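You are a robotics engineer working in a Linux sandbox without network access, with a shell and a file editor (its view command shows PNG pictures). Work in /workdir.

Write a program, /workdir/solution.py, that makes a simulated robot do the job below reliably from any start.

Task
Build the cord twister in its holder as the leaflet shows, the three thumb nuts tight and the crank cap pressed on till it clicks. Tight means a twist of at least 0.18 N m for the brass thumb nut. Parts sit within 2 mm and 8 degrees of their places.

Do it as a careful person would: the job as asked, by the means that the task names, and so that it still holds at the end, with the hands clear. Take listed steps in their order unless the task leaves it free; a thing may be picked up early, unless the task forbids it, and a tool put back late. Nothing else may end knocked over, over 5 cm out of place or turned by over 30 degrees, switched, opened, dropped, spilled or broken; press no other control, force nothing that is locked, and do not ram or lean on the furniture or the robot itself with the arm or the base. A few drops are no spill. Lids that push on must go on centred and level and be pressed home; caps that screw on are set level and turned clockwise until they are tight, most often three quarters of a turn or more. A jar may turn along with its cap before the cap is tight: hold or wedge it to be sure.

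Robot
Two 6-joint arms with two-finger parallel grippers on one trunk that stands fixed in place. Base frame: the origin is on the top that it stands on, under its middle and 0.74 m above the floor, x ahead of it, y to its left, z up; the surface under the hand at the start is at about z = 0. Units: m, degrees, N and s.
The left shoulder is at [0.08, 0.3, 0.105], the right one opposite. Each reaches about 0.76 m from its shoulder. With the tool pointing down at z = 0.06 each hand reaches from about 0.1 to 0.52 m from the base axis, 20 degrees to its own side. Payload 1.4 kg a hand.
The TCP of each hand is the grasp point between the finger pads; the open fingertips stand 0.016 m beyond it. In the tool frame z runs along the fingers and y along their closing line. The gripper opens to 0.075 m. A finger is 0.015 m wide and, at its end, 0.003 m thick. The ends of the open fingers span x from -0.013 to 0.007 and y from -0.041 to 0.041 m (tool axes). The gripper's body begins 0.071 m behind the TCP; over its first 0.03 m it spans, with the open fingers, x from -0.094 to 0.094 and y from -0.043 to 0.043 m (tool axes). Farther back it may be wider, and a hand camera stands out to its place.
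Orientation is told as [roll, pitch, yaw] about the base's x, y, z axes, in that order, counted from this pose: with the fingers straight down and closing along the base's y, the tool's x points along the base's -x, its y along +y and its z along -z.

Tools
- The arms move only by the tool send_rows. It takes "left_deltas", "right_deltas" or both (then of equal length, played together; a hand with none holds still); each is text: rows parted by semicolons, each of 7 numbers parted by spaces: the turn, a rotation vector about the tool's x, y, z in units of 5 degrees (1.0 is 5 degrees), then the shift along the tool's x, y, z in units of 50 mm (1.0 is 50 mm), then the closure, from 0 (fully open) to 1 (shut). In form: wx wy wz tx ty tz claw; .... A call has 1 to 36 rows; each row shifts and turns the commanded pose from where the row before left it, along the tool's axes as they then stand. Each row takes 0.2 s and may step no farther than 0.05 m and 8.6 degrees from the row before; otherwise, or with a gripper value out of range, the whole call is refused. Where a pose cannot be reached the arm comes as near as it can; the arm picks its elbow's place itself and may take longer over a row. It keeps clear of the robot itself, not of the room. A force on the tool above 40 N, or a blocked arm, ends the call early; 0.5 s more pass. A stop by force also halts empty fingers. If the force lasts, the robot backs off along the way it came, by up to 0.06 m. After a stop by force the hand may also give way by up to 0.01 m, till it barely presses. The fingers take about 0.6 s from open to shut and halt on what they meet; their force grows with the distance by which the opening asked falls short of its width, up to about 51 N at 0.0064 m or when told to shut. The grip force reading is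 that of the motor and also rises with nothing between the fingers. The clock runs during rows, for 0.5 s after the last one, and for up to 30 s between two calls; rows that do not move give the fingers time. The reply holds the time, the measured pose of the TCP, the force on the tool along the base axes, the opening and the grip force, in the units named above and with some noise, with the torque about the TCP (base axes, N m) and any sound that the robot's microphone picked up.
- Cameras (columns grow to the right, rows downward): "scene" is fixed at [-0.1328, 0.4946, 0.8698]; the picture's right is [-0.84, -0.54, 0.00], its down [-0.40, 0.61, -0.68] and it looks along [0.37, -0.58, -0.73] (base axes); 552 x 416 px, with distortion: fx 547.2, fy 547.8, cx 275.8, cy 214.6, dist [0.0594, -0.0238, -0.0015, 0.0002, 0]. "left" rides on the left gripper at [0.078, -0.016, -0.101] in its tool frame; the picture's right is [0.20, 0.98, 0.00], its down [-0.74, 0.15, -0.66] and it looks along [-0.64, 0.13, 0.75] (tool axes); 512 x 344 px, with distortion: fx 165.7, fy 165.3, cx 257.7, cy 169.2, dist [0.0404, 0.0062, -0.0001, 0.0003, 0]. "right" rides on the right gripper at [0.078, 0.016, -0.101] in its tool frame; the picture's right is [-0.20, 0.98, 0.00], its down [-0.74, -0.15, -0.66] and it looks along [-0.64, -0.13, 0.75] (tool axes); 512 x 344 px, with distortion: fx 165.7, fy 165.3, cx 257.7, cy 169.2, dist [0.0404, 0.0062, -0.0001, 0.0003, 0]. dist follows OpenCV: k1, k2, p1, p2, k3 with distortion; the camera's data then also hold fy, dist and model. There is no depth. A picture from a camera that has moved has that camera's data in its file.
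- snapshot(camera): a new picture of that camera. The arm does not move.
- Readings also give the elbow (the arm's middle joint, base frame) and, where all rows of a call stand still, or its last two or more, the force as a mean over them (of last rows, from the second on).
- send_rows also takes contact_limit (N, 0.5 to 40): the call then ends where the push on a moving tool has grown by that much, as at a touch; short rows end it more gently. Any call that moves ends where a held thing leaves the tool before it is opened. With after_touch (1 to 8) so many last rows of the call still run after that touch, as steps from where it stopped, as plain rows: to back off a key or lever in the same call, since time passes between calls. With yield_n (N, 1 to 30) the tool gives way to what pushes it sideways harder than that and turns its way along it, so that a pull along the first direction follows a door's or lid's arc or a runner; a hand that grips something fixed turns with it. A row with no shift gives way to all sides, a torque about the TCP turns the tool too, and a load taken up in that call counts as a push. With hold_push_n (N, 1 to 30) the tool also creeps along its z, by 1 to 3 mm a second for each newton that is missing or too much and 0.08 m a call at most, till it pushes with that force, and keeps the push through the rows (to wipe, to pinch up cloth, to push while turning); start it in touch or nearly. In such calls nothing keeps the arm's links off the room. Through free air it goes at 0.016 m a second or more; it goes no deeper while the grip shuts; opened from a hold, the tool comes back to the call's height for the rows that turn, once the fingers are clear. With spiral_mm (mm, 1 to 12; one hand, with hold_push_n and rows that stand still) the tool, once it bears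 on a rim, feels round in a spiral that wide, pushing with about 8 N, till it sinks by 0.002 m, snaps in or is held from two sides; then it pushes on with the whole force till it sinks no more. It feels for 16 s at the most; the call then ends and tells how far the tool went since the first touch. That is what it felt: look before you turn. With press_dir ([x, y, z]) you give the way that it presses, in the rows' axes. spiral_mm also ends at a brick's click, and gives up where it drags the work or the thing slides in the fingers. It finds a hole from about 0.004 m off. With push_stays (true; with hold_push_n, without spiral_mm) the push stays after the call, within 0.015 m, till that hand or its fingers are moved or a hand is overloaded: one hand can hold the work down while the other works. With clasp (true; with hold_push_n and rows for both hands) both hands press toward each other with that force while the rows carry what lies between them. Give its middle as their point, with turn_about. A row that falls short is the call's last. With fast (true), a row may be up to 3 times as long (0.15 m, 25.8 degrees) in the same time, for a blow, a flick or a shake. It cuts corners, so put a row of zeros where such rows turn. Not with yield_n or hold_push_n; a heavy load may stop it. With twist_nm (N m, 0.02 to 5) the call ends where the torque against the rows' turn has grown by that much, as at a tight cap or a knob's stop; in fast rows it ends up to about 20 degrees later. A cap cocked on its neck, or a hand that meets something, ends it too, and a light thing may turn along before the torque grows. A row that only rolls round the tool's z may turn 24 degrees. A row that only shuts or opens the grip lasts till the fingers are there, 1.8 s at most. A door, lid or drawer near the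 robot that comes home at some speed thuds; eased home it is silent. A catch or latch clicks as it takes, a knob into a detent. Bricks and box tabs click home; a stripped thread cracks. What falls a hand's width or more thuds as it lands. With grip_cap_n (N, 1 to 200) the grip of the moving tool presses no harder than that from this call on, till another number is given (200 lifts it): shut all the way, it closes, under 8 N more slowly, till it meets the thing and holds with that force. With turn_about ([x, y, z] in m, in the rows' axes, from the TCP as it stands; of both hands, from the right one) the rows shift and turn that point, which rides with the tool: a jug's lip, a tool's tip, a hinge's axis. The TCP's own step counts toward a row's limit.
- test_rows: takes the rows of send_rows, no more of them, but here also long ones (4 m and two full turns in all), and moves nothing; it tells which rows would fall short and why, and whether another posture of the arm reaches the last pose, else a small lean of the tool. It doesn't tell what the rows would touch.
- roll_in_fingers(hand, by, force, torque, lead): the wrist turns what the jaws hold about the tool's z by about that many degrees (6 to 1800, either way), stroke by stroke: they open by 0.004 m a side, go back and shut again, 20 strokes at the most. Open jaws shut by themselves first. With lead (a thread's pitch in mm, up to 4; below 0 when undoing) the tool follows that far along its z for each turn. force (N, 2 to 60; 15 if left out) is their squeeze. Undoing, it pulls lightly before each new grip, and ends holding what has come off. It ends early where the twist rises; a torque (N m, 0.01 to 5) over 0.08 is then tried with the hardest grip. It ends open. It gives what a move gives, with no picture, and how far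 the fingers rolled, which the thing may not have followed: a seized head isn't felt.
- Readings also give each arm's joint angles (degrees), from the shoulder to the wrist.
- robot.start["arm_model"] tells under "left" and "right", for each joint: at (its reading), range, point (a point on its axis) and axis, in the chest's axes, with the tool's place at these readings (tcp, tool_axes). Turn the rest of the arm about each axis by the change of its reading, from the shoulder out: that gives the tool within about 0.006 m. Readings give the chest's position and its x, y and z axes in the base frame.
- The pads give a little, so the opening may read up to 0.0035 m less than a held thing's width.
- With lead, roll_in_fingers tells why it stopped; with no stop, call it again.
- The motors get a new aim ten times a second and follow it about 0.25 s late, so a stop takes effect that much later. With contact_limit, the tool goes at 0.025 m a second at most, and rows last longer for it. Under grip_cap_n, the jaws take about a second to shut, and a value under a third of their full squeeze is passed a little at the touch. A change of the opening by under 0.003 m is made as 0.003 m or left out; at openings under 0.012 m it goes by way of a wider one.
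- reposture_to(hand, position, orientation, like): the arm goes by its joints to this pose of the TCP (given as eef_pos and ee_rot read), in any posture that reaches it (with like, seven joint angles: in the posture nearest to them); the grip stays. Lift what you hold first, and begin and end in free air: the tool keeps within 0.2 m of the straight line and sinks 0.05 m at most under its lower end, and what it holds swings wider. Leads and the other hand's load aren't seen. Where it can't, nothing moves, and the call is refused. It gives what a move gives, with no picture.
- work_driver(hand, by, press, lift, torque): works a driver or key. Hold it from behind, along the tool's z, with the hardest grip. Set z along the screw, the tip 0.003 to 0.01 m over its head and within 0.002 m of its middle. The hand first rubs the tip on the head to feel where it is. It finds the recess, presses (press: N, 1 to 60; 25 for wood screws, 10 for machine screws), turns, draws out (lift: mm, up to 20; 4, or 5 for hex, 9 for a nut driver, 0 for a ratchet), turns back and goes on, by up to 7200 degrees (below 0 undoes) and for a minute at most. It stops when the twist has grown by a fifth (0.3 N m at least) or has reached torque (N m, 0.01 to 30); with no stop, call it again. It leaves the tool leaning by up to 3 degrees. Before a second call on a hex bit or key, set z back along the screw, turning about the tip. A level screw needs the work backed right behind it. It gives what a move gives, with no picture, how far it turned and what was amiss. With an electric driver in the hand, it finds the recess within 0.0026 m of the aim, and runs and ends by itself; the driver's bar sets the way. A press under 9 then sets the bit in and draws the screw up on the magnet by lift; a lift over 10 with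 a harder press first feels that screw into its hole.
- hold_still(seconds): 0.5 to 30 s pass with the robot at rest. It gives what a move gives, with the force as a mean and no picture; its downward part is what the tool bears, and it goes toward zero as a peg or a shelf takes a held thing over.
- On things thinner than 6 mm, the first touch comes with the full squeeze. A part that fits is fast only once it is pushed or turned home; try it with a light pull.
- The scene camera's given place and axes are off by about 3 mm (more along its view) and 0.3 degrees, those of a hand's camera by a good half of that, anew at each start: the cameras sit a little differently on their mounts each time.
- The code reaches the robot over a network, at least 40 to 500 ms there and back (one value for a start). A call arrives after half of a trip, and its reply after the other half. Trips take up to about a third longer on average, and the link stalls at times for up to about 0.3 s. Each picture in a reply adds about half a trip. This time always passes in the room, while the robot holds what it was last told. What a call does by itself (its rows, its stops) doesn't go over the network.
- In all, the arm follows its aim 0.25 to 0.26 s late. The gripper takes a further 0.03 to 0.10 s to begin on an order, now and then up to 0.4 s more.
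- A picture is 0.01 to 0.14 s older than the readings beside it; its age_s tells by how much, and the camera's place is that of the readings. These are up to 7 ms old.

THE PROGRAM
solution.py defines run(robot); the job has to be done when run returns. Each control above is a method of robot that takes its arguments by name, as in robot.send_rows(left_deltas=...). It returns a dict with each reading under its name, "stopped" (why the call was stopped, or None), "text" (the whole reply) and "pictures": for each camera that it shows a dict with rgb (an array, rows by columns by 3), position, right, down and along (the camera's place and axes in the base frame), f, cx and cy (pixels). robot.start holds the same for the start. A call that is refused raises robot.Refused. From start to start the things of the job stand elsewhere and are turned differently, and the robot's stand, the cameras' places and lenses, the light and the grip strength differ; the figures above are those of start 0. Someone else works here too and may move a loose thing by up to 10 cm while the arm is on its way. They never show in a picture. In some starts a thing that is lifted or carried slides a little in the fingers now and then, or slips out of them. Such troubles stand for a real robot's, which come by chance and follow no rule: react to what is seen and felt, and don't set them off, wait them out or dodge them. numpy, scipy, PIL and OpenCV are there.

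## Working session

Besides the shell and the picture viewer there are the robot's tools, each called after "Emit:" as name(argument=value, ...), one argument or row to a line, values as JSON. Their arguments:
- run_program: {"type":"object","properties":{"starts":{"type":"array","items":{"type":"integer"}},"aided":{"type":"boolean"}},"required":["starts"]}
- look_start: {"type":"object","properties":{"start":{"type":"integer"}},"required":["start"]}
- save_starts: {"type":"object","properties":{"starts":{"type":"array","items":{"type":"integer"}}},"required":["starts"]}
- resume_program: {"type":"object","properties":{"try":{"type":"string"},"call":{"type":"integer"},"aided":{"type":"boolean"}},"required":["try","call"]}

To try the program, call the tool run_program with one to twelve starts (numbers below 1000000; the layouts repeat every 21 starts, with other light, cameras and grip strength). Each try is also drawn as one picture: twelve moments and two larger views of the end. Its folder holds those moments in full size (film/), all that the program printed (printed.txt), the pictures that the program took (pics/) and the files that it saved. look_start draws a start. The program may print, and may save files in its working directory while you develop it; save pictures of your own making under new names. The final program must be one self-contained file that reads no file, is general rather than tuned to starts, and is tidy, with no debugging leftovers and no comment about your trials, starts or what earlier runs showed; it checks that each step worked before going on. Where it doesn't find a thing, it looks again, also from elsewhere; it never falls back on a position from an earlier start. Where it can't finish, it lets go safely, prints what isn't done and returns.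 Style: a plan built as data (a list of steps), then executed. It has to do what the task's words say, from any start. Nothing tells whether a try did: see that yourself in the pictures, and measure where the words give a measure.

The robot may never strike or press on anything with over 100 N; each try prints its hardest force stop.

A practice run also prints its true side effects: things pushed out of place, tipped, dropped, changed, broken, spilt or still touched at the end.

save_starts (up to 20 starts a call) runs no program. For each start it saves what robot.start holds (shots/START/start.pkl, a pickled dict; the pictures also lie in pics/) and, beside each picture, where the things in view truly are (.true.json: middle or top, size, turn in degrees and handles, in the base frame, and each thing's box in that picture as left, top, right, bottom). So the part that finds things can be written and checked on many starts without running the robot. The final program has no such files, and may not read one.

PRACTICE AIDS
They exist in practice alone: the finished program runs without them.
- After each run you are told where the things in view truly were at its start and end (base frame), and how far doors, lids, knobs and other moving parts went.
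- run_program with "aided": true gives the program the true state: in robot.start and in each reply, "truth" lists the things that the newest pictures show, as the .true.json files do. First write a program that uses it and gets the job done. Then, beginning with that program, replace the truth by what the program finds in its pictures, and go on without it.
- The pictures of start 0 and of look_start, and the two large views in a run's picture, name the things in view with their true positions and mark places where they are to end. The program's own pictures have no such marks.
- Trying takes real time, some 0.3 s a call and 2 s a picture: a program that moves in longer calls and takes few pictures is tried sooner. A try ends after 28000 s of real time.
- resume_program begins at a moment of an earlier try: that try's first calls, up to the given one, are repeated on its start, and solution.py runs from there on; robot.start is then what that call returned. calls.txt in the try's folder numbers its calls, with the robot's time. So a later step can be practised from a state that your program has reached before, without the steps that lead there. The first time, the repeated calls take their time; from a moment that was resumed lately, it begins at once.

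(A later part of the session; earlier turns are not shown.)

```bash
cd /workdir; cat src/e_arm.py src/m_bench.py
```

```text
# ---------------------------------------------------------------- moving an arm

class Trouble(Exception):
    """Something went otherwise than planned; the step may be tried again."""


class Unfinished(Exception):
    """The job cannot go on."""


ROW_SHIFT, ROW_TURN = 0.05, 5 * DEG
STIFFNESS = np.array([80.0, 80, 80, 10, 10, 10])


def between(a, b, shift=0.01, angle=4 * DEG):
    """Poses on the straight way from a to b, without a."""
    step = difference(b, a)
    count = max(1, math.ceil(norm(step[:3]) / shift), math.ceil(norm(step[3:]) / angle))
    return np.array([nudged(a, step * (k + 1) / count) for k in range(count)])


def joint_steps(a, b, angle=3 * DEG):
    return np.linspace(a, b, 2 + int(np.abs(b - a).max() / angle))[1:]


class Arm(Body):
    """An arm's readings, the pose it was last told to take, and its basic moves."""

    def __init__(self, robot, side):
        super().__init__(side, robot.start)
        self.limits[2, 0] = 25 * DEG
        self.robot, self.claw, self.trim, self.held = robot, 0.0, np.zeros(3), None
        self.random, self.clicked = np.random.default_rng(1), False
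        self.note(robot.start)
        self.command = self.read

    def note(self, reply):
        self.read = self.read_pose(reply)
        self.q = self.told_joints(self.read)
        self.opening = reply[self.side + "_opening"]
        self.twist = reply[self.side + "_ft_torque"][2]
        self.clicked |= any(sound in line for line in reply["text"].split("\n") if "heard" in line for sound in ("snap", "click"))
        self.reply = reply

    @property
    def tool(self):
        return self.true_pose(self.q)

    def play(self, steps, **options):
        """Sends poses, in the terms of the readings, and finger openings as rows. Gives why it stopped early, if it did."""
        rows = []
        for step in steps:
            if np.isscalar(step):
                self.claw, step = 1 - min(step, OPEN) / OPEN, self.command
            for told in between(self.command, step, 0.048, (25 if options.get("fast") else 8.4) * DEG):
                way, self.command = inverse(self.command) @ told, told
                rows.append(" ".join(f"{value:.5f}" for value in (*turn_vector(way[:3, :3]) / ROW_TURN, *way[:3, 3] / ROW_SHIFT, self.claw)))
        for first in range(0, len(rows), 36):
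            try:
                self.note(self.robot.send_rows(**{self.side + "_deltas": ";".join(rows[first:first + 36])}, **options))
            except self.robot.Refused as refusal:
                raise Unfinished(f"a move was refused: {refusal}") from None
            if self.reply["stopped"] or "out of reach" in self.reply["text"]:
                self.command = self.read
                return self.reply["stopped"] or "out of reach"
        return None

    def move(self, steps, **options):
        stopped = self.play(steps, **options)
        if stopped:
            raise Trouble(f"the {self.side} arm was {stopped.split(';')[0]}")

    def follow(self, corners, solids=None, load=None, rest=0):
        """Moves through joint positions, the slower the nearer things are, since the arm cuts corners."""
        told = [self.command]
        for a, b in zip([self.told_joints(self.command), *corners], corners):
            q = joint_steps(a, b, 0.25 * DEG)
            room = np.full(len(q), Cloud.FAR) if solids is None else np.repeat(self.clearance(q[::8], solids, load=load), 8)
            paces = np.maximum(ndimage.minimum_filter1d(room, 33) / Cloud.FAR, 0.55) ** 2
            fine = self.told_pose(q)
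            for here, beyond, pace in zip(fine, fine[1:], paces):
                step = difference(beyond, told[-1])
                if norm(step[:3]) > 0.042 * pace or norm(step[3:]) > 8 * DEG * math.sqrt(pace):
                    told.append(here)
            told.append(fine[-1])
        self.move(told[1:] + told[-1:] * rest)
        self.trim = np.zeros(3)

    def travel(self, goal, solids, load=None, rest=0):
        self.follow(self.route(goal, solids, load), solids, load, rest)

    def aim(self, tool, push=(0, 0, 0), point=(0, 0, 0), twist=0.0):
        """The pose to ask for so that the soft joints rest at a true pose while a point of the tool pushes and twists."""
        q = self.joints(shifted(tool, self.trim))
        points, axes, told = joint_axes(q)
        q = q + dot(axes, np.cross(place(told, point) - points, push) + twist * UP) / STIFFNESS
        if self.slack(q) < 0:
            raise Trouble(f"out of the {self.side} arm's reach")
        return self.told_pose(q)

    def glide(self, tool, stride=8 * MM, rest=0, **load):
        """Moves straight to a true pose."""
        goal = self.aim(tool, **load)
        self.move([*between(self.command, goal, stride), *[goal] * rest])

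    def settle(self, tool, within=0.8 * MM, point=(0, 0, 0), tries=3):
        """Moves to a true pose and makes up for the joints' friction until a point of the tool is there."""
        self.glide(tool, rest=1)
        for _ in range(tries):
            miss = place(tool, point) - place(self.tool, point)
            if norm(miss) < within:
                break
            self.trim = self.trim + 0.7 * miss
            self.glide(tool)

    def set_jaws(self, opening, **options):
        self.play([opening], **options)

    def look(self):
        view = View(self.robot.snapshot(camera=self.side)["pictures"][self.side], self)
        view.q, view.pose = self.q, self.mount
        cover_up(view, [skin(corners, 10) for corners, _ in hand_pieces(self.opening, self.sign)[:-2]], 4)
        view.pose = self.camera(self.q)
        return view

    def solids(self):
        tool, (shoulder, elbow, pitch, cross) = self.true_chain(self.q)
        return hand_solids(tool, self.opening, self.sign) + [rod(shoulder, elbow, 50), rod(elbow, pitch, 50), rod(pitch, cross, 45)]

    def clearance(self, q, solids, opening=None, load=None):
        """The room around the arm, its hand and a load (a cloud in the tool frame) at joint positions."""
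        q = np.reshape(q, (-1, 6))
        tool, centres = self.true_chain(q)
        hand = hand_cloud(round((self.opening if opening is None else opening) / MM), self.sign)
        shares = np.linspace(0, 1, 7)[:, None]
        links = np.concatenate([centres[:, k, None] * (1 - shares) + centres[:, k + 1, None] * shares for k in (1, 2)], 1)
        own = segment_gap(place(tool, hand.middles), centres[:, 0], centres[:, 1]) - hand.radii - 0.03
        own = np.where(own > 0, own + 12 * MM, own)
        room = [hand.clearance(tool, solids), signed_distance(solids, links).min((1, 2), initial=1) - 0.045, own.min(1, initial=1)]
        return np.min(room + ([load.clearance(tool, solids)] if load else []), 0)

    def effort(self, q, start=None):
        return norm((q - (self.q if start is None else start)) * (1.5, 1.5, 1.5, 1, 1, 0.6))

    def route(self, goal, solids, load=None):
        """Joint positions to pass on a clear way to a goal: straight if possible, else lifted or round about."""
        if self.slack(goal) < 0:
            raise Trouble(f"out of the {self.side} arm's reach")
        ends = np.array([self.q, goal])
        end_room, end_slack = self.clearance(ends, solids, load=load), self.slack(ends).min()

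        def clear(q):
            wanted = np.minimum(margin, (end_room - MM + 2.5 * margin * self.effort(q[:, None], ends)).min(1))
            return (self.clearance(q, solids, load=load) >= wanted) & (self.slack(q) > min(end_slack - DEG, DEG))

        lift = np.array([0, -1, 0, 0, 0, 0]) * DEG
        raised = self.joints(shifted(self.true_pose(ends)[:, None], np.array([[20], [45], [80]]) * MM * UP))
        lifted = np.concatenate([*raised, *(ends[:, None] + np.array([[6], [13], [22], [35]]) * lift)])
        for count, margin in ((0, 26 * MM), (50, 22 * MM), (50, 14 * MM), (200, 9 * MM)):
            draw = self.random.uniform(0, 1, (2, count, 1))
            stops = np.r_[lifted, ends[0] + (ends[1] - ends[0]) * draw[0] + 45 * lift * draw[1] + self.random.normal(0, 16 * DEG, (count, 6))]
            stops = stops[self.slack(stops) > DEG]
            stops = np.r_[ends, stops[clear(stops)]]
            costs, known = self.effort(stops[:, None], stops) ** (1 + count / 300) + 0.1, set()
            for _ in range(30 + count):
                before, way = sparse.csgraph.dijkstra(costs, indices=1, return_predecessors=True)[1], [0]
                while before[way[-1]] >= 0:
                    way.append(before[way[-1]])
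                for a, b in set(zip(way, way[1:])) - known:
                    q = joint_steps(stops[a], stops[b], 2 * DEG)
                    if not all(clear(q[k::3]).all() for k in range(min(3, len(q)))):
                        costs[a, b] = costs[b, a] = 0
                        break
                    known.add((a, b))
                else:
                    if len(way) > 1:
                        return stops[way[1:]]
                    break
        raise Trouble(f"no clear way for the {self.side} arm")

    def viewpoints(self, target, distances, elevations, count=4000):
        """Reachable joint positions from which the camera shows a point, clear of the fingers; and the eyes."""
        draw = self.random.uniform
        back = (axis_turn(2, draw(0, 2 * math.pi, count)) @ axis_turn(1, math.pi / 2 - np.radians(draw(*elevations, count))))
        off_middle = axis_turn(0, np.radians(draw(-30, -17, count))) @ axis_turn(1, np.radians(draw(-15, 15, count)))
        rotation = back @ TOOL_DOWN @ axis_turn(2, draw(0, 2 * math.pi, count)) @ off_middle
        eyes = target + back[:, :, 2] * draw(*distances, (count, 1))
        q = self.joints(pose(rotation, eyes) @ inverse(self.mount))
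        reached = self.slack(q) > 4 * DEG
        return q[reached], eyes[reached]


# ---------------------------------------------------------------- the bench

PARKED = {"right": np.radians((-45, -40, 118, 50, 0, 0)), "left": np.radians((45, -40, 118, 50, 0, 0))}
SURVEY = {
    "right": ((-14, -24, 116, 80, 8, 46), (-26, 10, 88, 78, -10, 100), (-66, -24, 116, 72, 8, 98),
              (22, -2, 106, 48, -6, 110), (46, 30, 64, 78, -14, 112), (56, -26, 116, 72, 2, -56),
              (46, 34, 52, 80, 8, -12), (-24, -8, 118, 82, 34, -74), (-58, 38, 58, 70, 40, -80),
              (-40, 24, 74, 78, 20, -90), (-8, 16, 76, 80, -4, -112), (-22, 14, 80, 82, -4, -50),
              (-4, -18, 112, 78, -8, -40)),
    "left": ((-70, 46, 34, 82, 6, -82), (-64, -32, 120, 70, 2, 62), (-34, 10, 84, 82, 10, 114),
             (-28, 40, 56, 76, -42, 108), (-56, -20, 112, 74, -2, 24), (-30, 8, 88, 74, -4, -18),
             (-40, -8, 106, 74, 10, -58), (-28, 14, 84, 70, 16, -104), (-34, 4, 102, 40, 10, -108),
             (-52, 38, 58, 76, 32, -114), (-80, 24, 68, 82, 0, -94))}


SURE, LIKELY, FAINT = 0.64, 0.47, 0.3


class Bench:
    """The two arms and all that is known of what stands on the table."""

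    def __init__(self, robot):
        self.arms = [Arm(robot, side) for side in ("right", "left")]
        self.random = np.random.default_rng(0)
        self.origin, self.paddle, self.rack = WORLD, None, None
        self.room, self.supports, self.parts, self.views = [], [TABLE], [], []
        self.failed_grasps, self.last_seen = [], []

    def other(self, arm):
        return self.arms[arm is self.arms[0]]

    @property
    def free_arms(self):
        return [arm for arm in self.arms if not arm.held]

    def loose(self, kind=None):
        return [part for part in self.parts if not part.seated and part.kind in ((kind,) if kind else KINDS)]

    def missing(self):
        return [kind for kind in KINDS if sum(part.kind is kind for part in self.parts) < kind.count]

    def solids(self, without=None):
        """All that stands on the table, with the arms that hold something; without a given part and the arm that holds it."""
        things = [part.solids for part in self.parts if part is not without]
        things += [arm.solids() for arm in self.arms if arm.held and arm.held is not without]
        return np.array(sum(things, self.room + self.supports))

    def obstacles(self, arm):
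        """What an arm must keep clear of; while parts are missing, also the space that they might take."""
        unknown = [block(WORLD, (0, 900), (-900, 900), (0, 45))] if self.missing() else []
        if DRIVE in self.missing() or PINION in self.missing():
            unknown.append(block(self.origin, (-200, 200), (80, 480), (0, 90)))
        return np.array([*self.solids(arm.held), *unknown])

    def park(self, arm):
        if not arm.held and arm.effort(PARKED[arm.side]) > 0.15:
            arm.travel(PARKED[arm.side], np.r_[self.obstacles(arm), self.other(arm).solids()])

    def go(self, arm, q, load=None, rest=1):
        """Moves an arm to joint positions, with the other one out of its way."""
        self.park(self.other(arm))
        arm.travel(q, np.r_[self.obstacles(arm), self.other(arm).solids()], load, rest)

    def look(self, arm):
        view = arm.look()
        view.arm_solids = np.array(self.other(arm).solids())
        return view

    def look_at(self, target, distance, elevations, unlike=(), along=None, arms=None, part=None):
        """Takes a picture of a point, or of a part there: from a side other than those of the given views, or along an axis."""
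        choices, hiding = [], self.solids(part)[signed_distance(self.solids(part), target) > 3 * MM]
        for arm in arms or self.free_arms:
            q, eyes = arm.viewpoints(target, (distance, distance + 0.09), elevations)
            sights = unit(eyes - target)
            cost = 0.25 * arm.effort(q) + 8 * norm(eyes - target) + 0.6 * (arm.effort(PARKED[arm.side]) < 0.1)
            cost += sum(3 * ramp(angle_between(sights, view.eye - target), 70 * DEG, 0) ** 2 for view in unlike)
            cost += 0 if along is None else 5 * (1 - np.abs(sights @ along))
            solids = self.obstacles(arm)
            for some in np.array_split(np.argsort(cost), 1 + len(cost) // 32):
                clear = [k for k in some[arm.clearance(q[some], solids) > 14 * MM] if in_sight(hiding, eyes[k], target[None], 6 * MM)[0]]
                if clear:
                    choices.append((cost[clear[0]], arm, q[clear[0]]))
                    break
        if not choices:
            return []
        _, arm, q = min(choices, key=lambda choice: choice[0])
        self.go(arm, q, rest=2)
        return [self.look(arm)]

    def look_around(self, target, distance, *elevations):
        """Takes pictures of a point from different sides, one for each range of elevations."""
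        views = []
        for some in elevations:
            views += self.look_at(target, distance, some, views)
        return views

    def survey(self):
        """Looks over the table with both hands, finds the paddle and the boards, and learns where the arms truly are."""
        for arm in self.arms:
            arm.follow([arm.q - (0, 14 * DEG, 0, 0, 0, 0), PARKED[arm.side]])
        for arm in self.arms:
            for q in np.radians(SURVEY[arm.side]):
                arm.follow([q], rest=2)
                self.views.append(self.look(arm))
            arm.follow([PARKED[arm.side]])
        self.find_origin()
        for arm in self.arms:
            close = []
            for elevations in ((55, 85), (35, 55), (25, 40), (45, 70), (25, 45)):
                close += self.look_at(place(self.origin, DECK * MM * UP), 0.11, elevations, close, arms=[arm])
            self.views += close
        self.anchor(Survey(self.arms, self.views), (2, 1.5, 1, 0.7, 0.6, 0.5, 0.4))
        self.find_boards()

    def find_origin(self):
        survey = Survey(self.arms, self.views)
        survey.adjust((8, 6, 4, 3, 2, 1.5, 1, 0.7))
        self.origin, match = find_paddle(self.views)
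        if match < 0.5:
            raise Unfinished("the paddle was not found in its holder")
        survey.carry(pose(position=-self.origin[2, 3] * UP))
        self.origin[2, 3] = 0
        for tolerances in ((3, 2, 2), (1.5, 1), (1, 0.7)):
            self.anchor(survey, tolerances)
        self.room, self.supports = room_solids(self.origin), [TABLE] + holder_solids(self.origin)

    def anchor(self, survey, tolerances):
        """Ties the views to the paddle's edges, then turns the whole solution so that the arms' feet are where they belong."""
        solids = PADDLE.solids(self.origin)
        survey.adjust(tolerances, lambda view, tolerance: paddle_equations(view, self.origin, solids, tolerance))
        right, left = (arm.foot + arm.errors[6:9] for arm in self.arms)
        motion = pose(position=BASE_X * EX) @ inverse(flat_pose(*(right + left)[:2] / 2, math.atan2(right[0] - left[0], left[1] - right[1])))
        survey.carry(motion)
        self.origin = motion @ self.origin
        self.paddle = Part(PADDLE, self.origin, seated=True)
        self.parts = [self.paddle]

    def find_boards(self):
        """Learns each camera's colour cast from the grey table, and finds the loose boards beside the holder."""
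        ground = level_grid((0.12, 0.2), (-0.35, 0.2), 6 * MM).reshape(-1, 3)
        for arm in self.arms:
            shown = [(view, view.project(ground[view.local(ground)[:, 2] > 0])) for view in self.views if view.arm is arm]
            colours = np.concatenate([sample(view.rgb, pixels[view.shows(pixels)]) for view, pixels in shown])
            arm.tint = np.median(colours / colours[:, 1:2].clip(1), 0)
        self.room, self.supports = room_solids(self.origin), [TABLE] + holder_solids(self.origin)
        for kind in (TRAY, RACK):
            views = nearest_views(self.views, place(self.origin, kind.heart + 0.06 * UP), self.solids(), 12)
            self.rack = fit_edges(kind, self.origin, views, self.solids(), (8, 8, 6, 4, 3, 2, 1.5, 1), spread((20, 20, 0.05), (0.05, 0.05, 8)))[0]
            self.supports += kind.solids(self.rack)

    def admit(self, part):
        """Takes a found part into stock, unless it is known already or there are enough better ones of its kind."""
        alike = [other for other in self.parts if other.kind.lead.colour == part.kind.lead.colour]
        if part.score > FAINT and all(signed_distance(other.solids, part.heart).min() > MM for other in alike):
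            self.parts.append(part)
            if sum(other.kind is part.kind for other in self.parts) > part.kind.count:
                self.parts.remove(min(self.loose(part.kind), key=lambda other: other.score))

    def search(self, views):
        """Finds missing parts in some views, and looks closely at the doubtful finds."""
        def wanted():
            return {kind.lead.colour for kind in self.missing() + [part.kind for part in self.loose() if part.score < LIKELY]}

        bearers = self.supports + [solid for part in self.parts if part.seated for solid in part.solids]
        for vote, colour, point in colour_leads(views, lying_places(self.origin, self.solids(), bearers), sorted(wanted()), self.solids()):
            if colour in wanted() and vote > 0.2 and all(signed_distance(part.solids, point).min() > 4 * MM for part in self.parts):
                self.admit(identify(colour, point, views, self.solids()))
        for part in sorted(self.loose(), key=lambda part: part.heart[1]):
            if part.score < LIKELY and part in self.parts:
                self.inspect(part, views)

    def inspect(self, part, views=()):
        """Looks at a part from close by and recognises it anew. Gives what was found, if anything."""
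        close, found = [], part
        for heights in (((55, 88), (30, 55)), ((25, 45), (40, 70))):
            for elevations in heights:
                along = found.frame[:3, 2] if found.kind is CAP and elevations is heights[0] else None
                elevations = elevations if along is None else (25, 88)
                close += self.look_at(part.heart, 0.09 + 1.2 * part.kind.size, elevations, close, along, part=part)
            found = identify(part.kind.lead.colour, part.heart, [*close, *views], self.solids(part))
            if found.score > SURE or found.score < FAINT / 2:
                break
        self.parts.remove(part)
        found.inspected = True
        if found.score > (FAINT + LIKELY) / 2:
            found.score = max(found.score, LIKELY)
            self.admit(found)
        if part.kind in self.missing() and part.score >= LIKELY:
            self.last_seen.append(part.heart)
        return found if found in self.parts else None

    def seek_near(self):
        """Looks for parts around the places from which they have gone."""
        for place_seen in self.last_seen[:]:
            self.last_seen.pop(0)
            if self.missing():
                self.search(self.look_around(place_seen * (1, 1, 0) + 0.09 * UP, 0.15, (65, 88), (45, 88), (45, 88), (35, 70)))

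    def seek(self, kinds):
        """Looks for missing parts low under the paddle, then all over the table."""
        spots = place(self.origin, level_grid((-0.19, 0.2), (-0.29, 0.33), 0.15, 20 * MM)).reshape(-1, 3)
        middle = place(self.origin, 18 * MM * UP)
        stations = [(middle, 0.13, *[(12, 30)] * 4)] + [(spot, 0.17, *[(35, 85)] * 3) for spot in sorted(spots, key=lambda spot: norm(spot - middle))]
        for station in stations:
            if set(kinds) & set(self.missing()):
                self.search(self.look_around(*station))

    def resting_places(self, part, more_tilts=(), count=260):
        """Frames in which a part could be put down: on free table or, if small, on the rack's high step."""
        kind, random, solids = part.kind, self.random, self.solids(part)
        tilts = [tilt for tilt in kind.rests if tilt < 180 or part.frame[2, 2] < -0.7] + [90] * (90 in kind.rests) + list(more_tilts)
        turns = axis_turn(2, random.uniform(0, 2 * math.pi, count)) @ axis_turn(1, np.radians(random.choice(tilts, count)))
        spots = place(self.origin, random.uniform((-0.22, -0.28, 0), (-0.13, 0.32, 0), (count, 3)))
        if kind.size < 0.02:
            spots[::3] = place(self.rack, random.choice(RACK_SPOTS, len(spots[::3])) * MM)
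        frames = pose(turns, spots - turns @ kind.middle)
        frames[:, 2, 3] += spots[:, 2] - place(frames, kind.points)[..., 2].min(1)
        around = signed_distance(solids, place(frames, kind.middle))
        around[signed_distance(solids, spots - MM * UP) < 0] = np.inf
        return frames[around.min(1) > kind.size + 12 * MM]
```

```bash
cd /workdir; cat src/k_plan.py src/h_parts.py
```

```text
# ---------------------------------------------------------------- choosing a grasp

APPROACH = 35 * MM
LET_GO = 6 * MM
SPARE_OPENINGS = np.array([14, 8, 5]) * MM
RELAY_RISE = 15 * MM
NUT_OPENING = 36 * MM


@dataclass
class Move:
    """How one arm takes a part and where it brings it. The ways are offsets from the tool's poses."""

    arm: Arm
    part: Part
    grip: Grip
    hand: np.ndarray
    cost: float
    start: np.ndarray
    opening: float
    way_in: np.ndarray
    way_up: np.ndarray
    goal: np.ndarray
    way_out: np.ndarray


def spins(count):
    return pose(axis_turn(2, np.arange(count) * 2 * math.pi / count))


@functools.lru_cache(maxsize=None)
def pinches(kind):
    """Ways to pinch a kind of part: the tool in its frame, the grips, and costs. Round parts are pinched along their y."""
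    found = []
    for grip in kind.grips:
        leans = np.arange(-180, 180, 7.5) if kind.round else np.arange(-90, 91, 15) if grip.dislike > 3 else np.arange(-45, 46, 7.5)
        heights = np.linspace(*grip.z, 3 + int(np.ptp(grip.z) / 16))
        lean, height, depth = (column.ravel() for column in np.meshgrid(np.radians(leans), heights, (5, 9, 12, 14)))
        rotations = axis_turn(1, lean) @ TOOL_DOWN
        hands = pose(rotations, (height[:, None] * UP - rotations[..., 2] * depth[:, None]) * MM)
        x, _, z = np.moveaxis(place(inverse(hands), np.linspace(*grip.z, 40)[:, None] * UP * MM), -1, 0) / MM
        contact = ((z < 15) & (z > -8) & (x < 5.5) & (x > -5 - (16 - z) / 3)).mean(1) * np.ptp(grip.z)
        costs = grip.dislike + 0.3 * ramp(contact, 14, 7) + 3 * ramp(contact, 6, 3) ** 2
        if grip.lean is not None:
            costs += np.abs(lean / DEG - grip.lean) / 8
        for spin in spins(1 if kind.round else 2 if grip.flat else 18):
            spun = shifted(spin @ hands, grip.x * MM * EX)
            good = (contact > 3) & (hand_cloud(round(grip.width + 3), 1).clearance(spun, kind.solids(WORLD)) > 0.9 * MM)
            found.append((spun[good], np.full(good.sum(), grip), costs[good]))
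    return joined(found)


def like_frames(kind, frame, count=24):
    """All frames in which a part would look as it does in this one."""
    if not kind.round:
        return frame[None]
    axis = frame[:3, 2]
    level = unit(np.cross(UP, axis) + 1e-6 * unit(np.cross(axis, frame[:3, 0])))
    frames = pose(np.stack([np.cross(level, axis), level, axis], 1), frame[:3, 3]) @ spins(count)
    return np.concatenate([frames, frames @ pose(TOOL_DOWN, kind.height * UP)]) if kind.either_way_up else frames


def tightness(room):
    """The cost of passing something closely."""
    return np.where(room > 0.6 * MM, 4 * ramp(room, 3.5 * MM, 0.6 * MM) ** 2 + 0.5 * ramp(room, 8 * MM, 0), np.inf)


def awkwardness(arm, tools):
    """The cost of tool poses for an arm: leaning, stretching, nearing the joints' limits, and a flat line of sight."""
    q = arm.joints(tools)
    slack = arm.slack(q)
    cost = (1.5 * ramp(slack, 9 * DEG, 2 * DEG) ** 2 + ramp(q[..., 2], 65 * DEG, 25 * DEG) + 0.2 * ramp(np.abs(q[..., 4]), 0, 60 * DEG)
            + 0.6 * (1 + tools[..., 2, 2]) + 2 * ramp(tools[..., 2, :3] @ arm.told_mount[:3, 3], 85 * MM, 10 * MM))
    return np.where(slack > 2 * DEG, cost, np.inf)


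def clearest_way(arm, tool, ways, solids, opening, load=None):
    """Of straight ways from a tool pose, the one of least cost, and that cost."""
    shares = np.array([0.15, 0.3, 0.5, 0.75, 1])[:, None]
    q = arm.joints(shifted(tool, np.array(ways)[:, None] * shares))
    room = arm.clearance(np.nan_to_num(q), solids, opening).reshape(len(ways), -1)
    costs = tightness(room.min(1)) + 2 * ramp(room[:, -1], 12 * MM, 0) + np.where(arm.slack(q).min(1) > DEG, 0, np.inf)
    if load:
        room = load.clearance(shifted(tool, np.array([0 * UP, *ways])[:, None] * shares), solids).reshape(-1, len(shares))
        costs += 3 * ramp(room[1:].min(1), min(room[0, 0], 0), min(room[0, 0], 0) - 3 * MM) + ramp(room[1:, -1], 8 * MM, 0)
    return ways[costs.argmin()], costs.min()


class Holds:
    """The costs for an arm of each pinch at each of some frames: to take a part there or, given a rise, to bring it there.

    The costs start as lower bounds. Only the promising ones are checked, first for room, then for ways in and out.
    """

    def __init__(self, arm, kind, frames, solids, rise=None, sweep=0, choices=None):
        self.arm, self.kind, self.frames, self.solids, self.rise = arm, kind, frames, solids, rise
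        self.hands, self.grips, costs = choices or pinches(kind)
        tilts = frames[:, 2] @ self.hands
        corners = np.concatenate([corners.reshape(-1, 3) for corners, _ in hand_pieces(0.02, arm.sign)])
        self.over_table = tightness((tilts[..., :3] @ corners.T).min(-1) + tilts[..., 3])
        pinch, frame = np.nonzero((tilts[..., 2] < -0.3) & (self.over_table < np.inf))
        tools = frames[frame] @ self.hands[pinch]
        own = awkwardness(arm, tools)
        own = own / 2 + costs[pinch] if rise is None else np.maximum(own, awkwardness(arm, shifted(tools, rise * UP)))
        if sweep:
            turns = pose(axis_turn(2, np.outer((1, -1), np.linspace(0, sweep, 5))))[:, :, None]
            own = np.maximum(own, awkwardness(arm, shifted(frames[frame] @ turns @ self.hands[pinch], rise * UP / 2)).max(1).min(0))
        self.costs = np.full(tilts.shape[:2], np.inf)
        self.costs[pinch, frame] = own + self.over_table[pinch, frame]
        self.openings, self.ways = np.zeros(self.costs.shape), {}

    def shun(self, failures):
        """Makes tool poses near those of failed grasps dearer."""
        for failed in failures:
            near = inverse(failed) @ self.frames @ self.hands[:, None]
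            self.costs += 2.5 * (norm(near[..., :3, 3]) < 25 * MM) * (np.trace(near[..., :3, :3], axis1=-2, axis2=-1) > 2.8)

    def check_room(self, pinch, frame):
        q = self.arm.joints(self.frames[frame] @ self.hands[pinch])
        openings = self.grips[pinch[0]].width * MM + (SPARE_OPENINGS if self.rise is None else np.array([LET_GO]))
        costs = np.array([tightness(self.arm.clearance(q, self.solids, opening)) + extra for opening, extra in zip(openings, (0, 0.6, 2))])
        self.costs[pinch, frame] += costs.min(0) - self.over_table[pinch, frame]
        self.openings[pinch, frame] = openings[costs.argmin(0)]

    def check_ways(self, pinch, frame):
        arm, tool, width = self.arm, self.frames[frame] @ self.hands[pinch], self.grips[pinch].width * MM
        backs = [APPROACH * unit(share * UP - (1 - share) * tool[:3, 2]) for share in (0, 0.5, 1)]
        with_part = np.concatenate([self.solids, self.kind.solids(self.frames[frame])])
        empty, first = clearest_way(arm, tool, backs + [0.6 * way for way in backs], with_part, self.openings[pinch, frame])
        if self.rise is None:
            load, lifts = Cloud(place(inverse(self.hands[pinch]), self.kind.points)), [0.7 * way for way in backs[::-1]]
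            sunk = self.kind.points[signed_distance(self.solids, place(self.frames[frame], self.kind.points)).min(1) < -2.5 * MM]
            if len(sunk) and self.frames[frame][2, 2] > 0.9:
                lifts = [(sunk[:, 2].max() + 20 * MM) * UP]
            laden, second = clearest_way(arm, tool, lifts, self.solids, width, load)
        else:
            laden, second = clearest_way(arm, tool, [self.rise * UP], self.solids, width)
        self.ways[pinch, frame] = empty, laden
        self.costs[pinch, frame] += (first + second) / 2 - 0.5

    def best(self, other):
        """The best pinch and frame together with the holds at the move's other end; None if that took more checking."""
        total = self.costs + other.costs.min(1, keepdims=True)
        best = np.unravel_index(total.argmin(), total.shape)
        if best in self.ways or total[best] == np.inf:
            return best
        if self.openings[best]:
            self.check_ways(*best)
        else:
            total[(self.openings > 0) | (self.grips != self.grips[best[0]])[:, None]] = np.inf
            self.check_room(*np.unravel_index(np.argsort(total, None, "stable")[:min(64, np.isfinite(total).sum())], total.shape))
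        return None


def least_cost(take, bring):
    return (take.costs.min(1) + bring.costs.min(1)).min()


def best_move(part, takes, brings, limit=np.inf):
    """The cheapest move, given each arm's holds at both ends; None if there is none under the limit."""
    for _ in range(300):
        take, bring = min(zip(takes, brings), key=lambda ends: least_cost(*ends))
        if least_cost(take, bring) >= limit:
            return None
        first = take.best(bring)
        last = first and bring.best(take)
        if last and first[0] == last[0]:
            return Move(take.arm, part, take.grips[first[0]], take.hands[first[0]], least_cost(take, bring), take.frames[first[1]],
                        take.openings[first], *take.ways[first], bring.frames[last[1]], bring.ways[last][0])
    return None


class Planner:
    """Finds moves for one part among the things on the bench."""

    def __init__(self, bench, part, solids=None):
        self.bench, self.part, self.kind = bench, part, part.kind
        self.solids = bench.solids(part) if solids is None else solids
        self.takes = self.holds(like_frames(part.kind, part.frame))
        for holds in self.takes:
            holds.shun(bench.failed_grasps)

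    def holds(self, frames, rise=None, sweep=0):
        return [Holds(arm, self.kind, frames, self.solids, rise, sweep) for arm in self.bench.free_arms]

    def pick_up(self):
        return best_move(self.part, self.takes, self.takes)

    def grasp_cost(self):
        move = self.pick_up()
        return move.cost / 2 if move else 20

    def shove(self):
        """A push with closed fingers that gives the part more room: the arm, the tool's four poses, and the part's shift."""
        part, solids, draw = self.part, self.solids, self.bench.random.uniform
        offsets, cloud, best = place(part.frame, self.kind.points) - part.heart, Cloud(self.kind.points), (np.inf, None)
        for way in heading(draw(0, 1) + np.arange(12) * 30 * DEG):
            room = cloud.clearance(shifted(part.frame, (np.arange(0, 51, 5)[:, None] * way + 3 * UP) * MM), solids)
            shift = 5 * MM * (np.cumprod(room > min(room[0], MM) - 1.5 * MM).sum() - 1) * way
            rotations = tool_rotation(draw(-math.pi, math.pi, 1500), draw(-0.9, 0.9, 1500), draw(-0.7, 0.7, 1500))
            tips = pose(rotations, part.heart + max(offsets[:, 2].min() + 6 * MM, -4 * MM) * UP - 16 * MM * rotations[..., 2])
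            start = shifted(tips, ((offsets @ way).min() - draw(4, 12, (1500, 1)) * MM) * way)
            end = shifted(tips, shift - (self.kind.lead.span + 4) * MM * way)
            tools = np.stack([shifted(start, APPROACH * UP), start, end, shifted(end, APPROACH * UP - 3 * MM * way)], 1)
            for arm in self.bench.free_arms if norm(shift) > 12 * MM else []:
                costs = awkwardness(arm, tools).max(1)
                some = np.argsort(costs)[:min(150, np.isfinite(costs).sum())]
                q = arm.joints(tools[some])
                way_down = np.linspace(q[:, 0], q[:, 1], 3), np.r_[solids, part.solids]
                way_on = np.concatenate([np.linspace(q[:, 1], q[:, 2], 4), q[None, :, 3]]), solids
                costs = costs[some] + sum(tightness(arm.clearance(path, things, 0).reshape(path.shape[:2]).min(0)) for path, things in (way_down, way_on))
                if len(some) and costs.min() < best[0]:
                    cost = costs.min() + Planner(self.bench, Part(self.kind, shifted(part.frame, shift)), solids).grasp_cost() - 40 * norm(shift) + 2
                    best = min(best, (cost, (arm, tools[some[costs.argmin()]], shift)), key=lambda choice: choice[0])
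        return best[1]

    def towards(self, seat, at_once=True):
        """The next move that takes the part towards a seat, and whether it ends there.

        Where no single grasp serves well, the part is first put down elsewhere, turned so that the next grasp does.
        """
        part, takes = self.part, self.takes
        seats = self.holds(seat.frames(self.bench.origin), seat.rise * MM, seat.sweep * DEG)
        best = best_move(part, takes, seats) if at_once else None
        direct, limit = True, best.cost - 2.5 if best else np.inf
        if limit < 1.5:
            return best, direct
        stops = [[self.holds(like_frames(self.kind, frame, 8 if abs(frame[2, 2]) > 0.9 else 2), rise) for rise in (RELAY_RISE, None)]
                 for frame in self.bench.resting_places(part)]

        def onward(stop):
            return min(min(map(least_cost, stop[1], seats)), 9 + 2 * min(np.sort(holds.costs.min(1))[:60].clip(0, 5).mean() for holds in stop[1]))

        for _ in range(min(25, len(stops))):
            bounds = [min(map(least_cost, takes, stop[0])) + onward(stop) for stop in stops]
            if min(bounds) >= limit - 0.3:
                break
            stop = stops.pop(np.argmin(bounds))
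            move = best_move(part, takes, stop[0], limit - onward(stop))
            if move:
                best_move(part, stop[1], seats, limit - move.cost)
                if move.cost + onward(stop) < limit:
                    best, direct, limit = move, False, move.cost + onward(stop)
        return best, direct


def widest_stroke(arm, part, solids):
    """How an arm can best turn a nut on its stud: the move that begins a stroke, and the stroke's angle."""
    best, frames = (None, 0), part.frame @ spins(72)
    for lean in (-13, -6, -20, 0):
        rotation = axis_turn(1, lean * DEG) @ TOOL_DOWN
        hand = pose(rotation, (11 * UP - 8 * rotation[:, 2]) * MM)
        q = arm.joints(shifted(frames @ hand, np.array([0, 20])[:, None, None] * MM * UP))
        free = (arm.slack(q).min(0) > 5 * DEG) & (arm.clearance(np.nan_to_num(q[0]), solids, NUT_OPENING) > MM)
        runs, count = ndimage.label(np.tile(free, 2))
        for run in (np.flatnonzero(runs == k + 1) for k in range(count)):
            angle = (len(run) - 1) // 6 * 30 * DEG
            if angle > best[1]:
                start = frames[run[len(run) // 2 + round(angle / DEG / 10)] % 72]
                best = Move(arm, part, NUT.grips[0], hand, 0, start, NUT_OPENING, 20 * MM * UP, None, start, 20 * MM * UP), angle
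    return best


# ---------------------------------------------------------------- the parts

BRASS, BLACK, CREAM, RED, GREEN, BROWN, WOOD, STEEL = range(8)
HOLE = -2


@dataclass(frozen=True)
class Piece:
    """A cylinder or, without a radius, a box of one colour; mm in the part's frame, z up as built."""

    colour: int
    z: tuple
    radius: float = 0
    x: tuple = (0, 0)
    y: tuple = (0, 0)
    teeth: int = 0

    def solid(self, frame):
        return block(frame, self.x, self.y, self.z, self.radius)

    @property
    def span(self):
        return self.radius + min(np.ptp(self.x), np.ptp(self.y)) / 2

    @property
    def bulk(self):
        """The piece as it looks: a gear's outline lies within its tips."""
        return replace(self, radius=self.radius - 1.5) if self.teeth else self

    def edges(self, spacing):
        if self.radius:
            count = max(12, round(2 * math.pi * self.radius / spacing))
            return joined([circle(self.radius * MM, count, np.array([self.x[0], self.y[0], z]) * MM) for z in self.z])
        ring = [(self.x[i], self.y[j]) for i, j in ((0, 0), (1, 0), (1, 1), (0, 1), (0, 0))]
        lines = [[(*xy, z) for xy in ring] for z in self.z] + [[(*xy, z) for z in self.z] for xy in ring[1:]]
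        return joined([polyline(np.array(line) * MM, spacing * MM) for line in lines])

    def flanks(self, eye):
        """The two straight lines that bound a cylinder as seen from an eye."""
        middle = np.array([self.x[0], self.y[0], 0]) * MM
        way = eye - middle
        angles = math.atan2(way[1], way[0]) + np.array([-1, 1]) * math.acos(min(1, self.radius * MM / norm(way[:2])))
        heights = np.arange(self.z[0] + 1, self.z[1] - 0.5, 2.0) * MM
        points = (middle + self.radius * MM * heading(angles)[:, None] + heights[:, None] * UP).reshape(-1, 3)
        return points, 0 * points + UP


@dataclass(frozen=True)
class Grip:
    """An upright stretch of a part that fingers can pinch (mm); a flat one only along the part's y."""

    width: float
    z: tuple
    x: float = 0
    flat: bool = False
    dislike: float = 0
    lean: float = None


@dataclass(eq=False)
class Kind:
    """A kind of part: its pieces, its holes as (z, radius, x, y) on the end faces, and where to hold it."""

    name: str
    count: int
    pieces: tuple
    holes: tuple = ()
    grips: tuple = ()
    rests: tuple = (0, 90, 180)
    leans: tuple = (25, 50, 130)
    either_way_up: bool = False
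    round: bool = True

    def __post_init__(self):
        self.height = max(piece.z[1] for piece in self.pieces) * MM
        self.stem = min(piece.z[1] for piece in self.pieces) * MM
        self.middle = self.height / 2 * UP
        self.colours = np.array([piece.colour for piece in self.pieces])
        self.lead = self.pieces[0]
        own = [piece for piece in self.pieces if piece.colour == self.lead.colour]
        self.heart = np.average([np.mean([piece.x, piece.y, piece.z], 1) for piece in own], 0,
                                [piece.span * np.ptp(piece.z) for piece in own]) * MM
        self.girth = norm(joined([piece.edges(2) for piece in own])[0] - self.heart).max() * 1.1 + 3 * MM
        self.bulk = np.array([piece.bulk.solid(WORLD) for piece in self.pieces])
        self.rims = joined([piece.bulk.edges(2 + piece.span / 16) for piece in self.pieces])
        self.mouths = [circle(radius * MM, 12, np.array([x, y, z]) * MM) for z, radius, x, y in self.holes]
        levels = [replace(piece, z=(z, z)) for piece in self.pieces for z in np.linspace(*piece.z, 2 + int(np.ptp(piece.z) / 6))]
        self.points = np.unique(np.concatenate([level.edges(3 + level.span / 16)[0] for level in levels]), axis=0)
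        self.size = norm(self.points - self.middle).max()

    def solids(self, frame):
        return [piece.solid(frame) for piece in self.pieces]

    def colour_along(self, eye, points):
        """The colour met on the way from an eye through points, all in the part's frame; -1 past the part."""
        hits = first_hits(self.bulk, eye, points)
        return np.where(np.isfinite(hits.min(1)), self.colours[hits.argmin(1)], -1)

    def outline(self, eye):
        """The edges in sight of an eye: points, tangents, and the colours to their left and right."""
        points, tangents = joined([self.rims] + [piece.bulk.flanks(eye) for piece in self.pieces if piece.radius])
        seen = in_sight(self.bulk, eye, points)
        points, tangents = points[seen], tangents[seen]
        aside = 0.4 * MM * unit(np.cross(points - eye, tangents))
        sides = self.colour_along(eye, np.concatenate([points - aside, points + aside])).reshape(2, -1).T
        edges = [(points, tangents, sides)]
        for points, tangents in self.mouths:
            upward = points[0, 2] > 0
            if unit(eye - points[0])[2] * (1 if upward else -1) > 0.35:
                seen = in_sight(self.bulk, eye, points)
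                edges.append((points[seen], tangents[seen] * (-1 if upward else 1), np.tile((self.colours[0], HOLE), (seen.sum(), 1))))
        return joined(edges)


BUSH = Kind("brass bush", 3, (Piece(BRASS, (8, 16.5), 8.3), Piece(BRASS, (0, 8), 5.6)),
            ((16.5, 3.2, 0, 0), (0, 3.2, 0, 0)), (Grip(17, (8, 16.5)),), (0, 71, 90, 180), (35, 130))
PINION = Kind("pinion spindle", 3, (Piece(CREAM, (36, 45.5), 14, teeth=12), Piece(CREAM, (45.5, 54.7), 6.6), Piece(STEEL, (0, 36), 2.8)),
              (), (Grip(28, (36, 45.5)), Grip(13.5, (45.5, 54.7), dislike=1.8)), (73, 90, 180), (0, 40, 115))
DRIVE = Kind("drive gear", 1, (Piece(RED, (17, 26.3), 26, teeth=24), Piece(RED, (26.3, 36), 7.3), Piece(RED, (8, 17), 7.3),
                               Piece(STEEL, (0, 8), 4), Piece(STEEL, (36, 59), 4.9), Piece(STEEL, (59, 70), 4.2), Piece(STEEL, (70, 80), 2.9)),
             (), (Grip(10, (36, 59)),), (37,), (0, 110))
SPACER = Kind("spacer", 3, (Piece(BLACK, (0, 27.8), 6.8),), ((27.8, 3.3, 0, 0), (0, 3.3, 0, 0)), (Grip(14, (8, 28)),), (0, 90, 180), (35, 65), either_way_up=True)
COVER = Kind("gear cover", 1, (Piece(GREEN, (0, 5), 64), Piece(GREEN, (5, 19), 10.8)),
             ((19, 5.2, 0, 0), *((5, 3.4, *at) for at in STUDS)), (Grip(22, (5, 19), lean=-7.5),), (0,), (), round=False)
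NUT = Kind("brass thumb nut", 3, (Piece(BRASS, (4, 14), 12.7), Piece(BRASS, (0, 4), 6.8)),
           ((14, 3.2, 0, 0), (0, 3.2, 0, 0)), (Grip(26, (4, 14)),))
CRANK = Kind("crank", 1, (Piece(BROWN, (12, 39.5), 7.5, (47, 47)), Piece(STEEL, (0, 12), x=(-9, 55.8), y=(-8.8, 8.8))), ((12, 4, 0, 0),),
             (Grip(18, (0, 12), 14, flat=True), Grip(18, (0, 12), 24, flat=True, dislike=0.3), Grip(15, (14, 39), 47, dislike=6)), (0,), (18, -18), round=False)
CAP = Kind("crank cap", 1, (Piece(BLACK, (0, 12.3), 7.9),), ((0, 3.1, 0, 0),), (Grip(16, (0, 12.3)),))
RACK = Kind("rack", 1, (Piece(WOOD, (0, 4), x=(-120, 145), y=(115, 275)), Piece(WOOD, (0, 14), x=(-120, -65), y=(115, 275)),
                        Piece(WOOD, (0, 44), x=(-10, 40), y=(115, 275)), Piece(WOOD, (0, 14), x=(88, 132), y=(173, 217))))
TRAY = Kind("tray", 1, (Piece(WOOD, (0, 8), x=(-120, 165), y=(-275, -115)), *(Piece(WOOD, (8, 20), 2.5, (-45, -45), (y, y)) for y in (-140, -195, -250))))
PADDLE = Kind("paddle", 1, (Piece(WOOD, (50, DECK), DECK_RADIUS), Piece(WOOD, (50, DECK), x=(-130, -60), y=(-15, 15)),
                            *(Piece(STEEL, (DECK, 106), 3, (x, x), (y, y)) for x, y in STUDS)),
              tuple((DECK, radius, *at) for at, radius in DECK_HOLES), (Grip(30, (50, DECK), -84, flat=True),), (0,), (), round=False)
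KINDS = (BUSH, PINION, DRIVE, SPACER, COVER, NUT, CRANK, CAP)


@dataclass(eq=False)
class Part:
    kind: Kind
    frame: np.ndarray
    score: float = 1.0
    seated: bool = False
    inspected: bool = False
    confirmed: bool = False

    @property
    def solids(self):
        return self.kind.solids(self.frame)

    @property
    def heart(self):
        return place(self.frame, self.kind.heart)
```

```bash
cd /workdir; export OMP_NUM_THREADS=1 OPENBLAS_NUM_THREADS=1; (timeout 500 python dev/fake.py 2,3,13 1 0.25 > tmp/f1.txt 2>&1 &) ; timeout 500 python dev/fake.py 9,10,12 2 0.25 > tmp/f2.txt 2>&1; sleep 5; cut -c1-200 tmp/f1.txt | tail -50; echo ======; cut -c1-200 tmp/f2.txt | tail -50
```

```text
  58    87 DROP bush[-79  60  17] t180 s1.00
  58    87 TROUBLE bush 3: the right arm was stopped: the held thing left the tool
  78   121 SHOVE bush[ 27 212  51] t180 s0.80 ('left', array([-49.2,   8.8,   0. ])) 6s
 110   177 SHOVE bush[ 27 212  51] t180 s0.80 ('left', array([45.2, 21.4,  0. ])) 4s
 142   226 SHOVE bush[ 27 212  51] t180 s0.80 ('left', array([47.7, 15. ,  0. ])) 3s
 147   238 TROUBLE bush 3: no good hold was found for a brass bush
 174   276 SHOVE bush[ 27 212  51] t180 s0.80 ('left', array([-48.4,  12.6,   0. ])) 6s
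 206   331 SHOVE bush[ 27 212  51] t180 s0.80 ('left', array([-48.5,  12.2,   0. ])) 6s
 238   389 SHOVE bush[ 27 212  51] t180 s0.80 ('left', array([49.8,  3.9,  0. ])) 4s
 243   402 TROUBLE bush 3: no good hold was found for a brass bush
 270   444 SHOVE bush[ 27 212  51] t180 s0.80 ('left', array([37.8, 32.7,  0. ])) 5s
 295   486 DROP bush[ 60 248  12] t71 s1.00
 295   486 TROUBLE bush 3: the left arm was stopped: the held thing left the tool
 300   494 SHOVE bush[ 60 248  12] t71 s0.80 ('left', array([ 14.2, -47.9,   0. ])) 3s
 396   644 DROP pinion[-175  169   14] t90 s1.00
 396   644 TROUBLE pinion 2: the right arm was stopped: the held thing left the tool
 633   966 DROP nut[-30 -38 105] t90 s1.00
 633   966 TROUBLE thumb nut 2 on its stud: the right arm was stopped: the held thing left the tool
== 2 1 True 16 t1448 cpu193 bu2 bu1 bu1 bu6r buX bu3r buX bu2r buX bu2r buX bu3r buX bu3r buX bu2r buX bu3r buX bu3r bu5 pi-0r pi2 pi-0r pi2 pi3 dr0 sp1 sp-0 sp-0 co1 nu-0 nu0 nu1 nu1 r120 r210 r210 c
  53    70 DROP bush[-32 237  12] t180 s1.00
  53    70 TROUBLE bush 3: the left arm was stopped: the held thing left the tool
  73   101 SHOVE bush[ 15 222  51] t180 s0.80 ('right', array([47.6, 15.2,  0. ])) 4s
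 106   165 SHOVE bush[ 15 167  51] t180 s0.80 ('right', array([45.4, 20.9,  0. ])) 3s
 138   221 SHOVE bush[ 15 167  51] t180 s0.80 ('right', array([48.4, 12.5,  0. ])) 4s
 143   233 TROUBLE bush 3: no good hold was found for a brass bush
======
  84   129 DROP pinion[ 58 238  15] t180 s1.00
  84   129 TROUBLE pinion 1: the left arm was stopped: the held thing left the tool
 120   186 DROP pinion[-176  145   16] t73 s1.00
 120   186 TROUBLE pinion 1: the left arm was stopped: the held thing left the tool
 141   229 DROP pinion[266 250  11] t180 s1.00
 141   229 TROUBLE pinion 1: the left arm was stopped: the held thing left the tool
 161   274 TROUBLE pinion 1: a pinion spindle was not seen where it had been
 185   304 SHOVE pinion[266 250  11] t180 s0.80 ('left', array([24.1, -6.5,  0. ])) 2s
 194   327 SHOVE pinion[ 42 236  15] t180 s0.80 None 2s
 194   327 TROUBLE pinion 2: a pinion spindle cannot be reached where it lies
 194   327 SHOVE pinion[ 42 236  15] t180 s0.80 None 2s
 194   327 TROUBLE pinion 2: a pinion spindle cannot be reached where it lies
 194   327 SHOVE pinion[ 42 236  15] t180 s0.80 None 2s
 194   327 TROUBLE pinion 2: a pinion spindle cannot be reached where it lies
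 194   327 SHOVE pinion[ 42 236  15] t180 s0.80 None 2s
 194   327 TROUBLE pinion 2: a pinion spindle cannot be reached where it lies
 194   327 SHOVE pinion[ 42 236  15] t180 s0.80 None 2s
 194   327 TROUBLE pinion 2: a pinion spindle cannot be reached where it lies
 194   327 SHOVE pinion[ 42 236  15] t180 s0.80 None 2s
 194   327 TROUBLE pinion 2: a pinion spindle cannot be reached where it lies
 194   327 SHOVE pinion[ 42 236  15] t180 s0.80 None 2s
 194   327 TROUBLE pinion 2: a pinion spindle cannot be reached where it lies
 194   327 SHOVE pinion[ 42 236  15] t180 s0.80 None 2s
 194   327 TROUBLE pinion 2: a pinion spindle cannot be reached where it lies
 194   327 FAILED pinion 2 it went wrong too often
== 9 2 False 16 t330 cpu91 bu1 bu1 bu1 pi1r pi-1r pi2 pi6r pi-0r pi3 piX piX piX piX piX piX piX piX piX piX piX piX piX piX piX piX piX piX
 124   174 DROP pinion[113  90  16] t73 s1.00
 124   174 TROUBLE pinion 2: the right arm was stopped: the held thing left the tool
 271   390 DROP spacer[-186  -18    7] t90 s1.00
 271   390 TROUBLE spacer 3: the right arm was stopped: the held thing left the tool
 523   885 DROP crank[  -6 -110   26] t0 s1.00
 523   885 TROUBLE crank: the right arm was stopped: the held thing left the tool
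 603  1018 DROP cap[  22 -312    6] t0 s1.00
 603  1018 TROUBLE crank cap: the right arm was stopped: the held thing left the tool
== 10 2 True 16 t1081 cpu84 bu1 bu1 bu1 pi-0r pi2 pi1r pi1 pi1 dr1 sp-0 sp-0 sp-0 sp0r sp3 co-0 nu4 nu0 nu2 r210 r210 r240 cr0 cr6 ca-0r ca0
  80   118 DROP bush[-84 119  23] t0 s1.00
  80   118 TROUBLE bush 2: the right arm was stopped: the held thing left the tool
 194   269 SHOVE pinion[ 55 241  18] t90 s0.80 ('left', array([ 9.3, 49.1,  0. ])) 2s
 212   311 HIT left -25.4 24 pinion [-174  256   43]
 214   312 HIT left -25.0 4 pinion [-174  256   34]
 215   314 HIT left -26.0 7 pinion [-174  256   51]
 306   451 DROP spacer[-142 -101    7] t90 s1.00
 306   451 TROUBLE spacer 2: the right arm was stopped: the held thing left the tool
 442   630 DROP nut[  -2 -199   21] t90 s1.00
 442   630 TROUBLE thumb nut 1 on its stud: the right arm was stopped: the held thing left the tool
== 12 2 True 16 t1171 cpu81 LIFTr nu1r bu1 bu1 bu3 bu1 piX pi3 piX pi4r piX pi0 piX pi-1r pi0 dr0 sp-0 sp3 sp-0 sp3r sp3 co-0 nu-0 nu5 nu-0 nu1 r150 r210 r210 cr0r cr0 ca0
```

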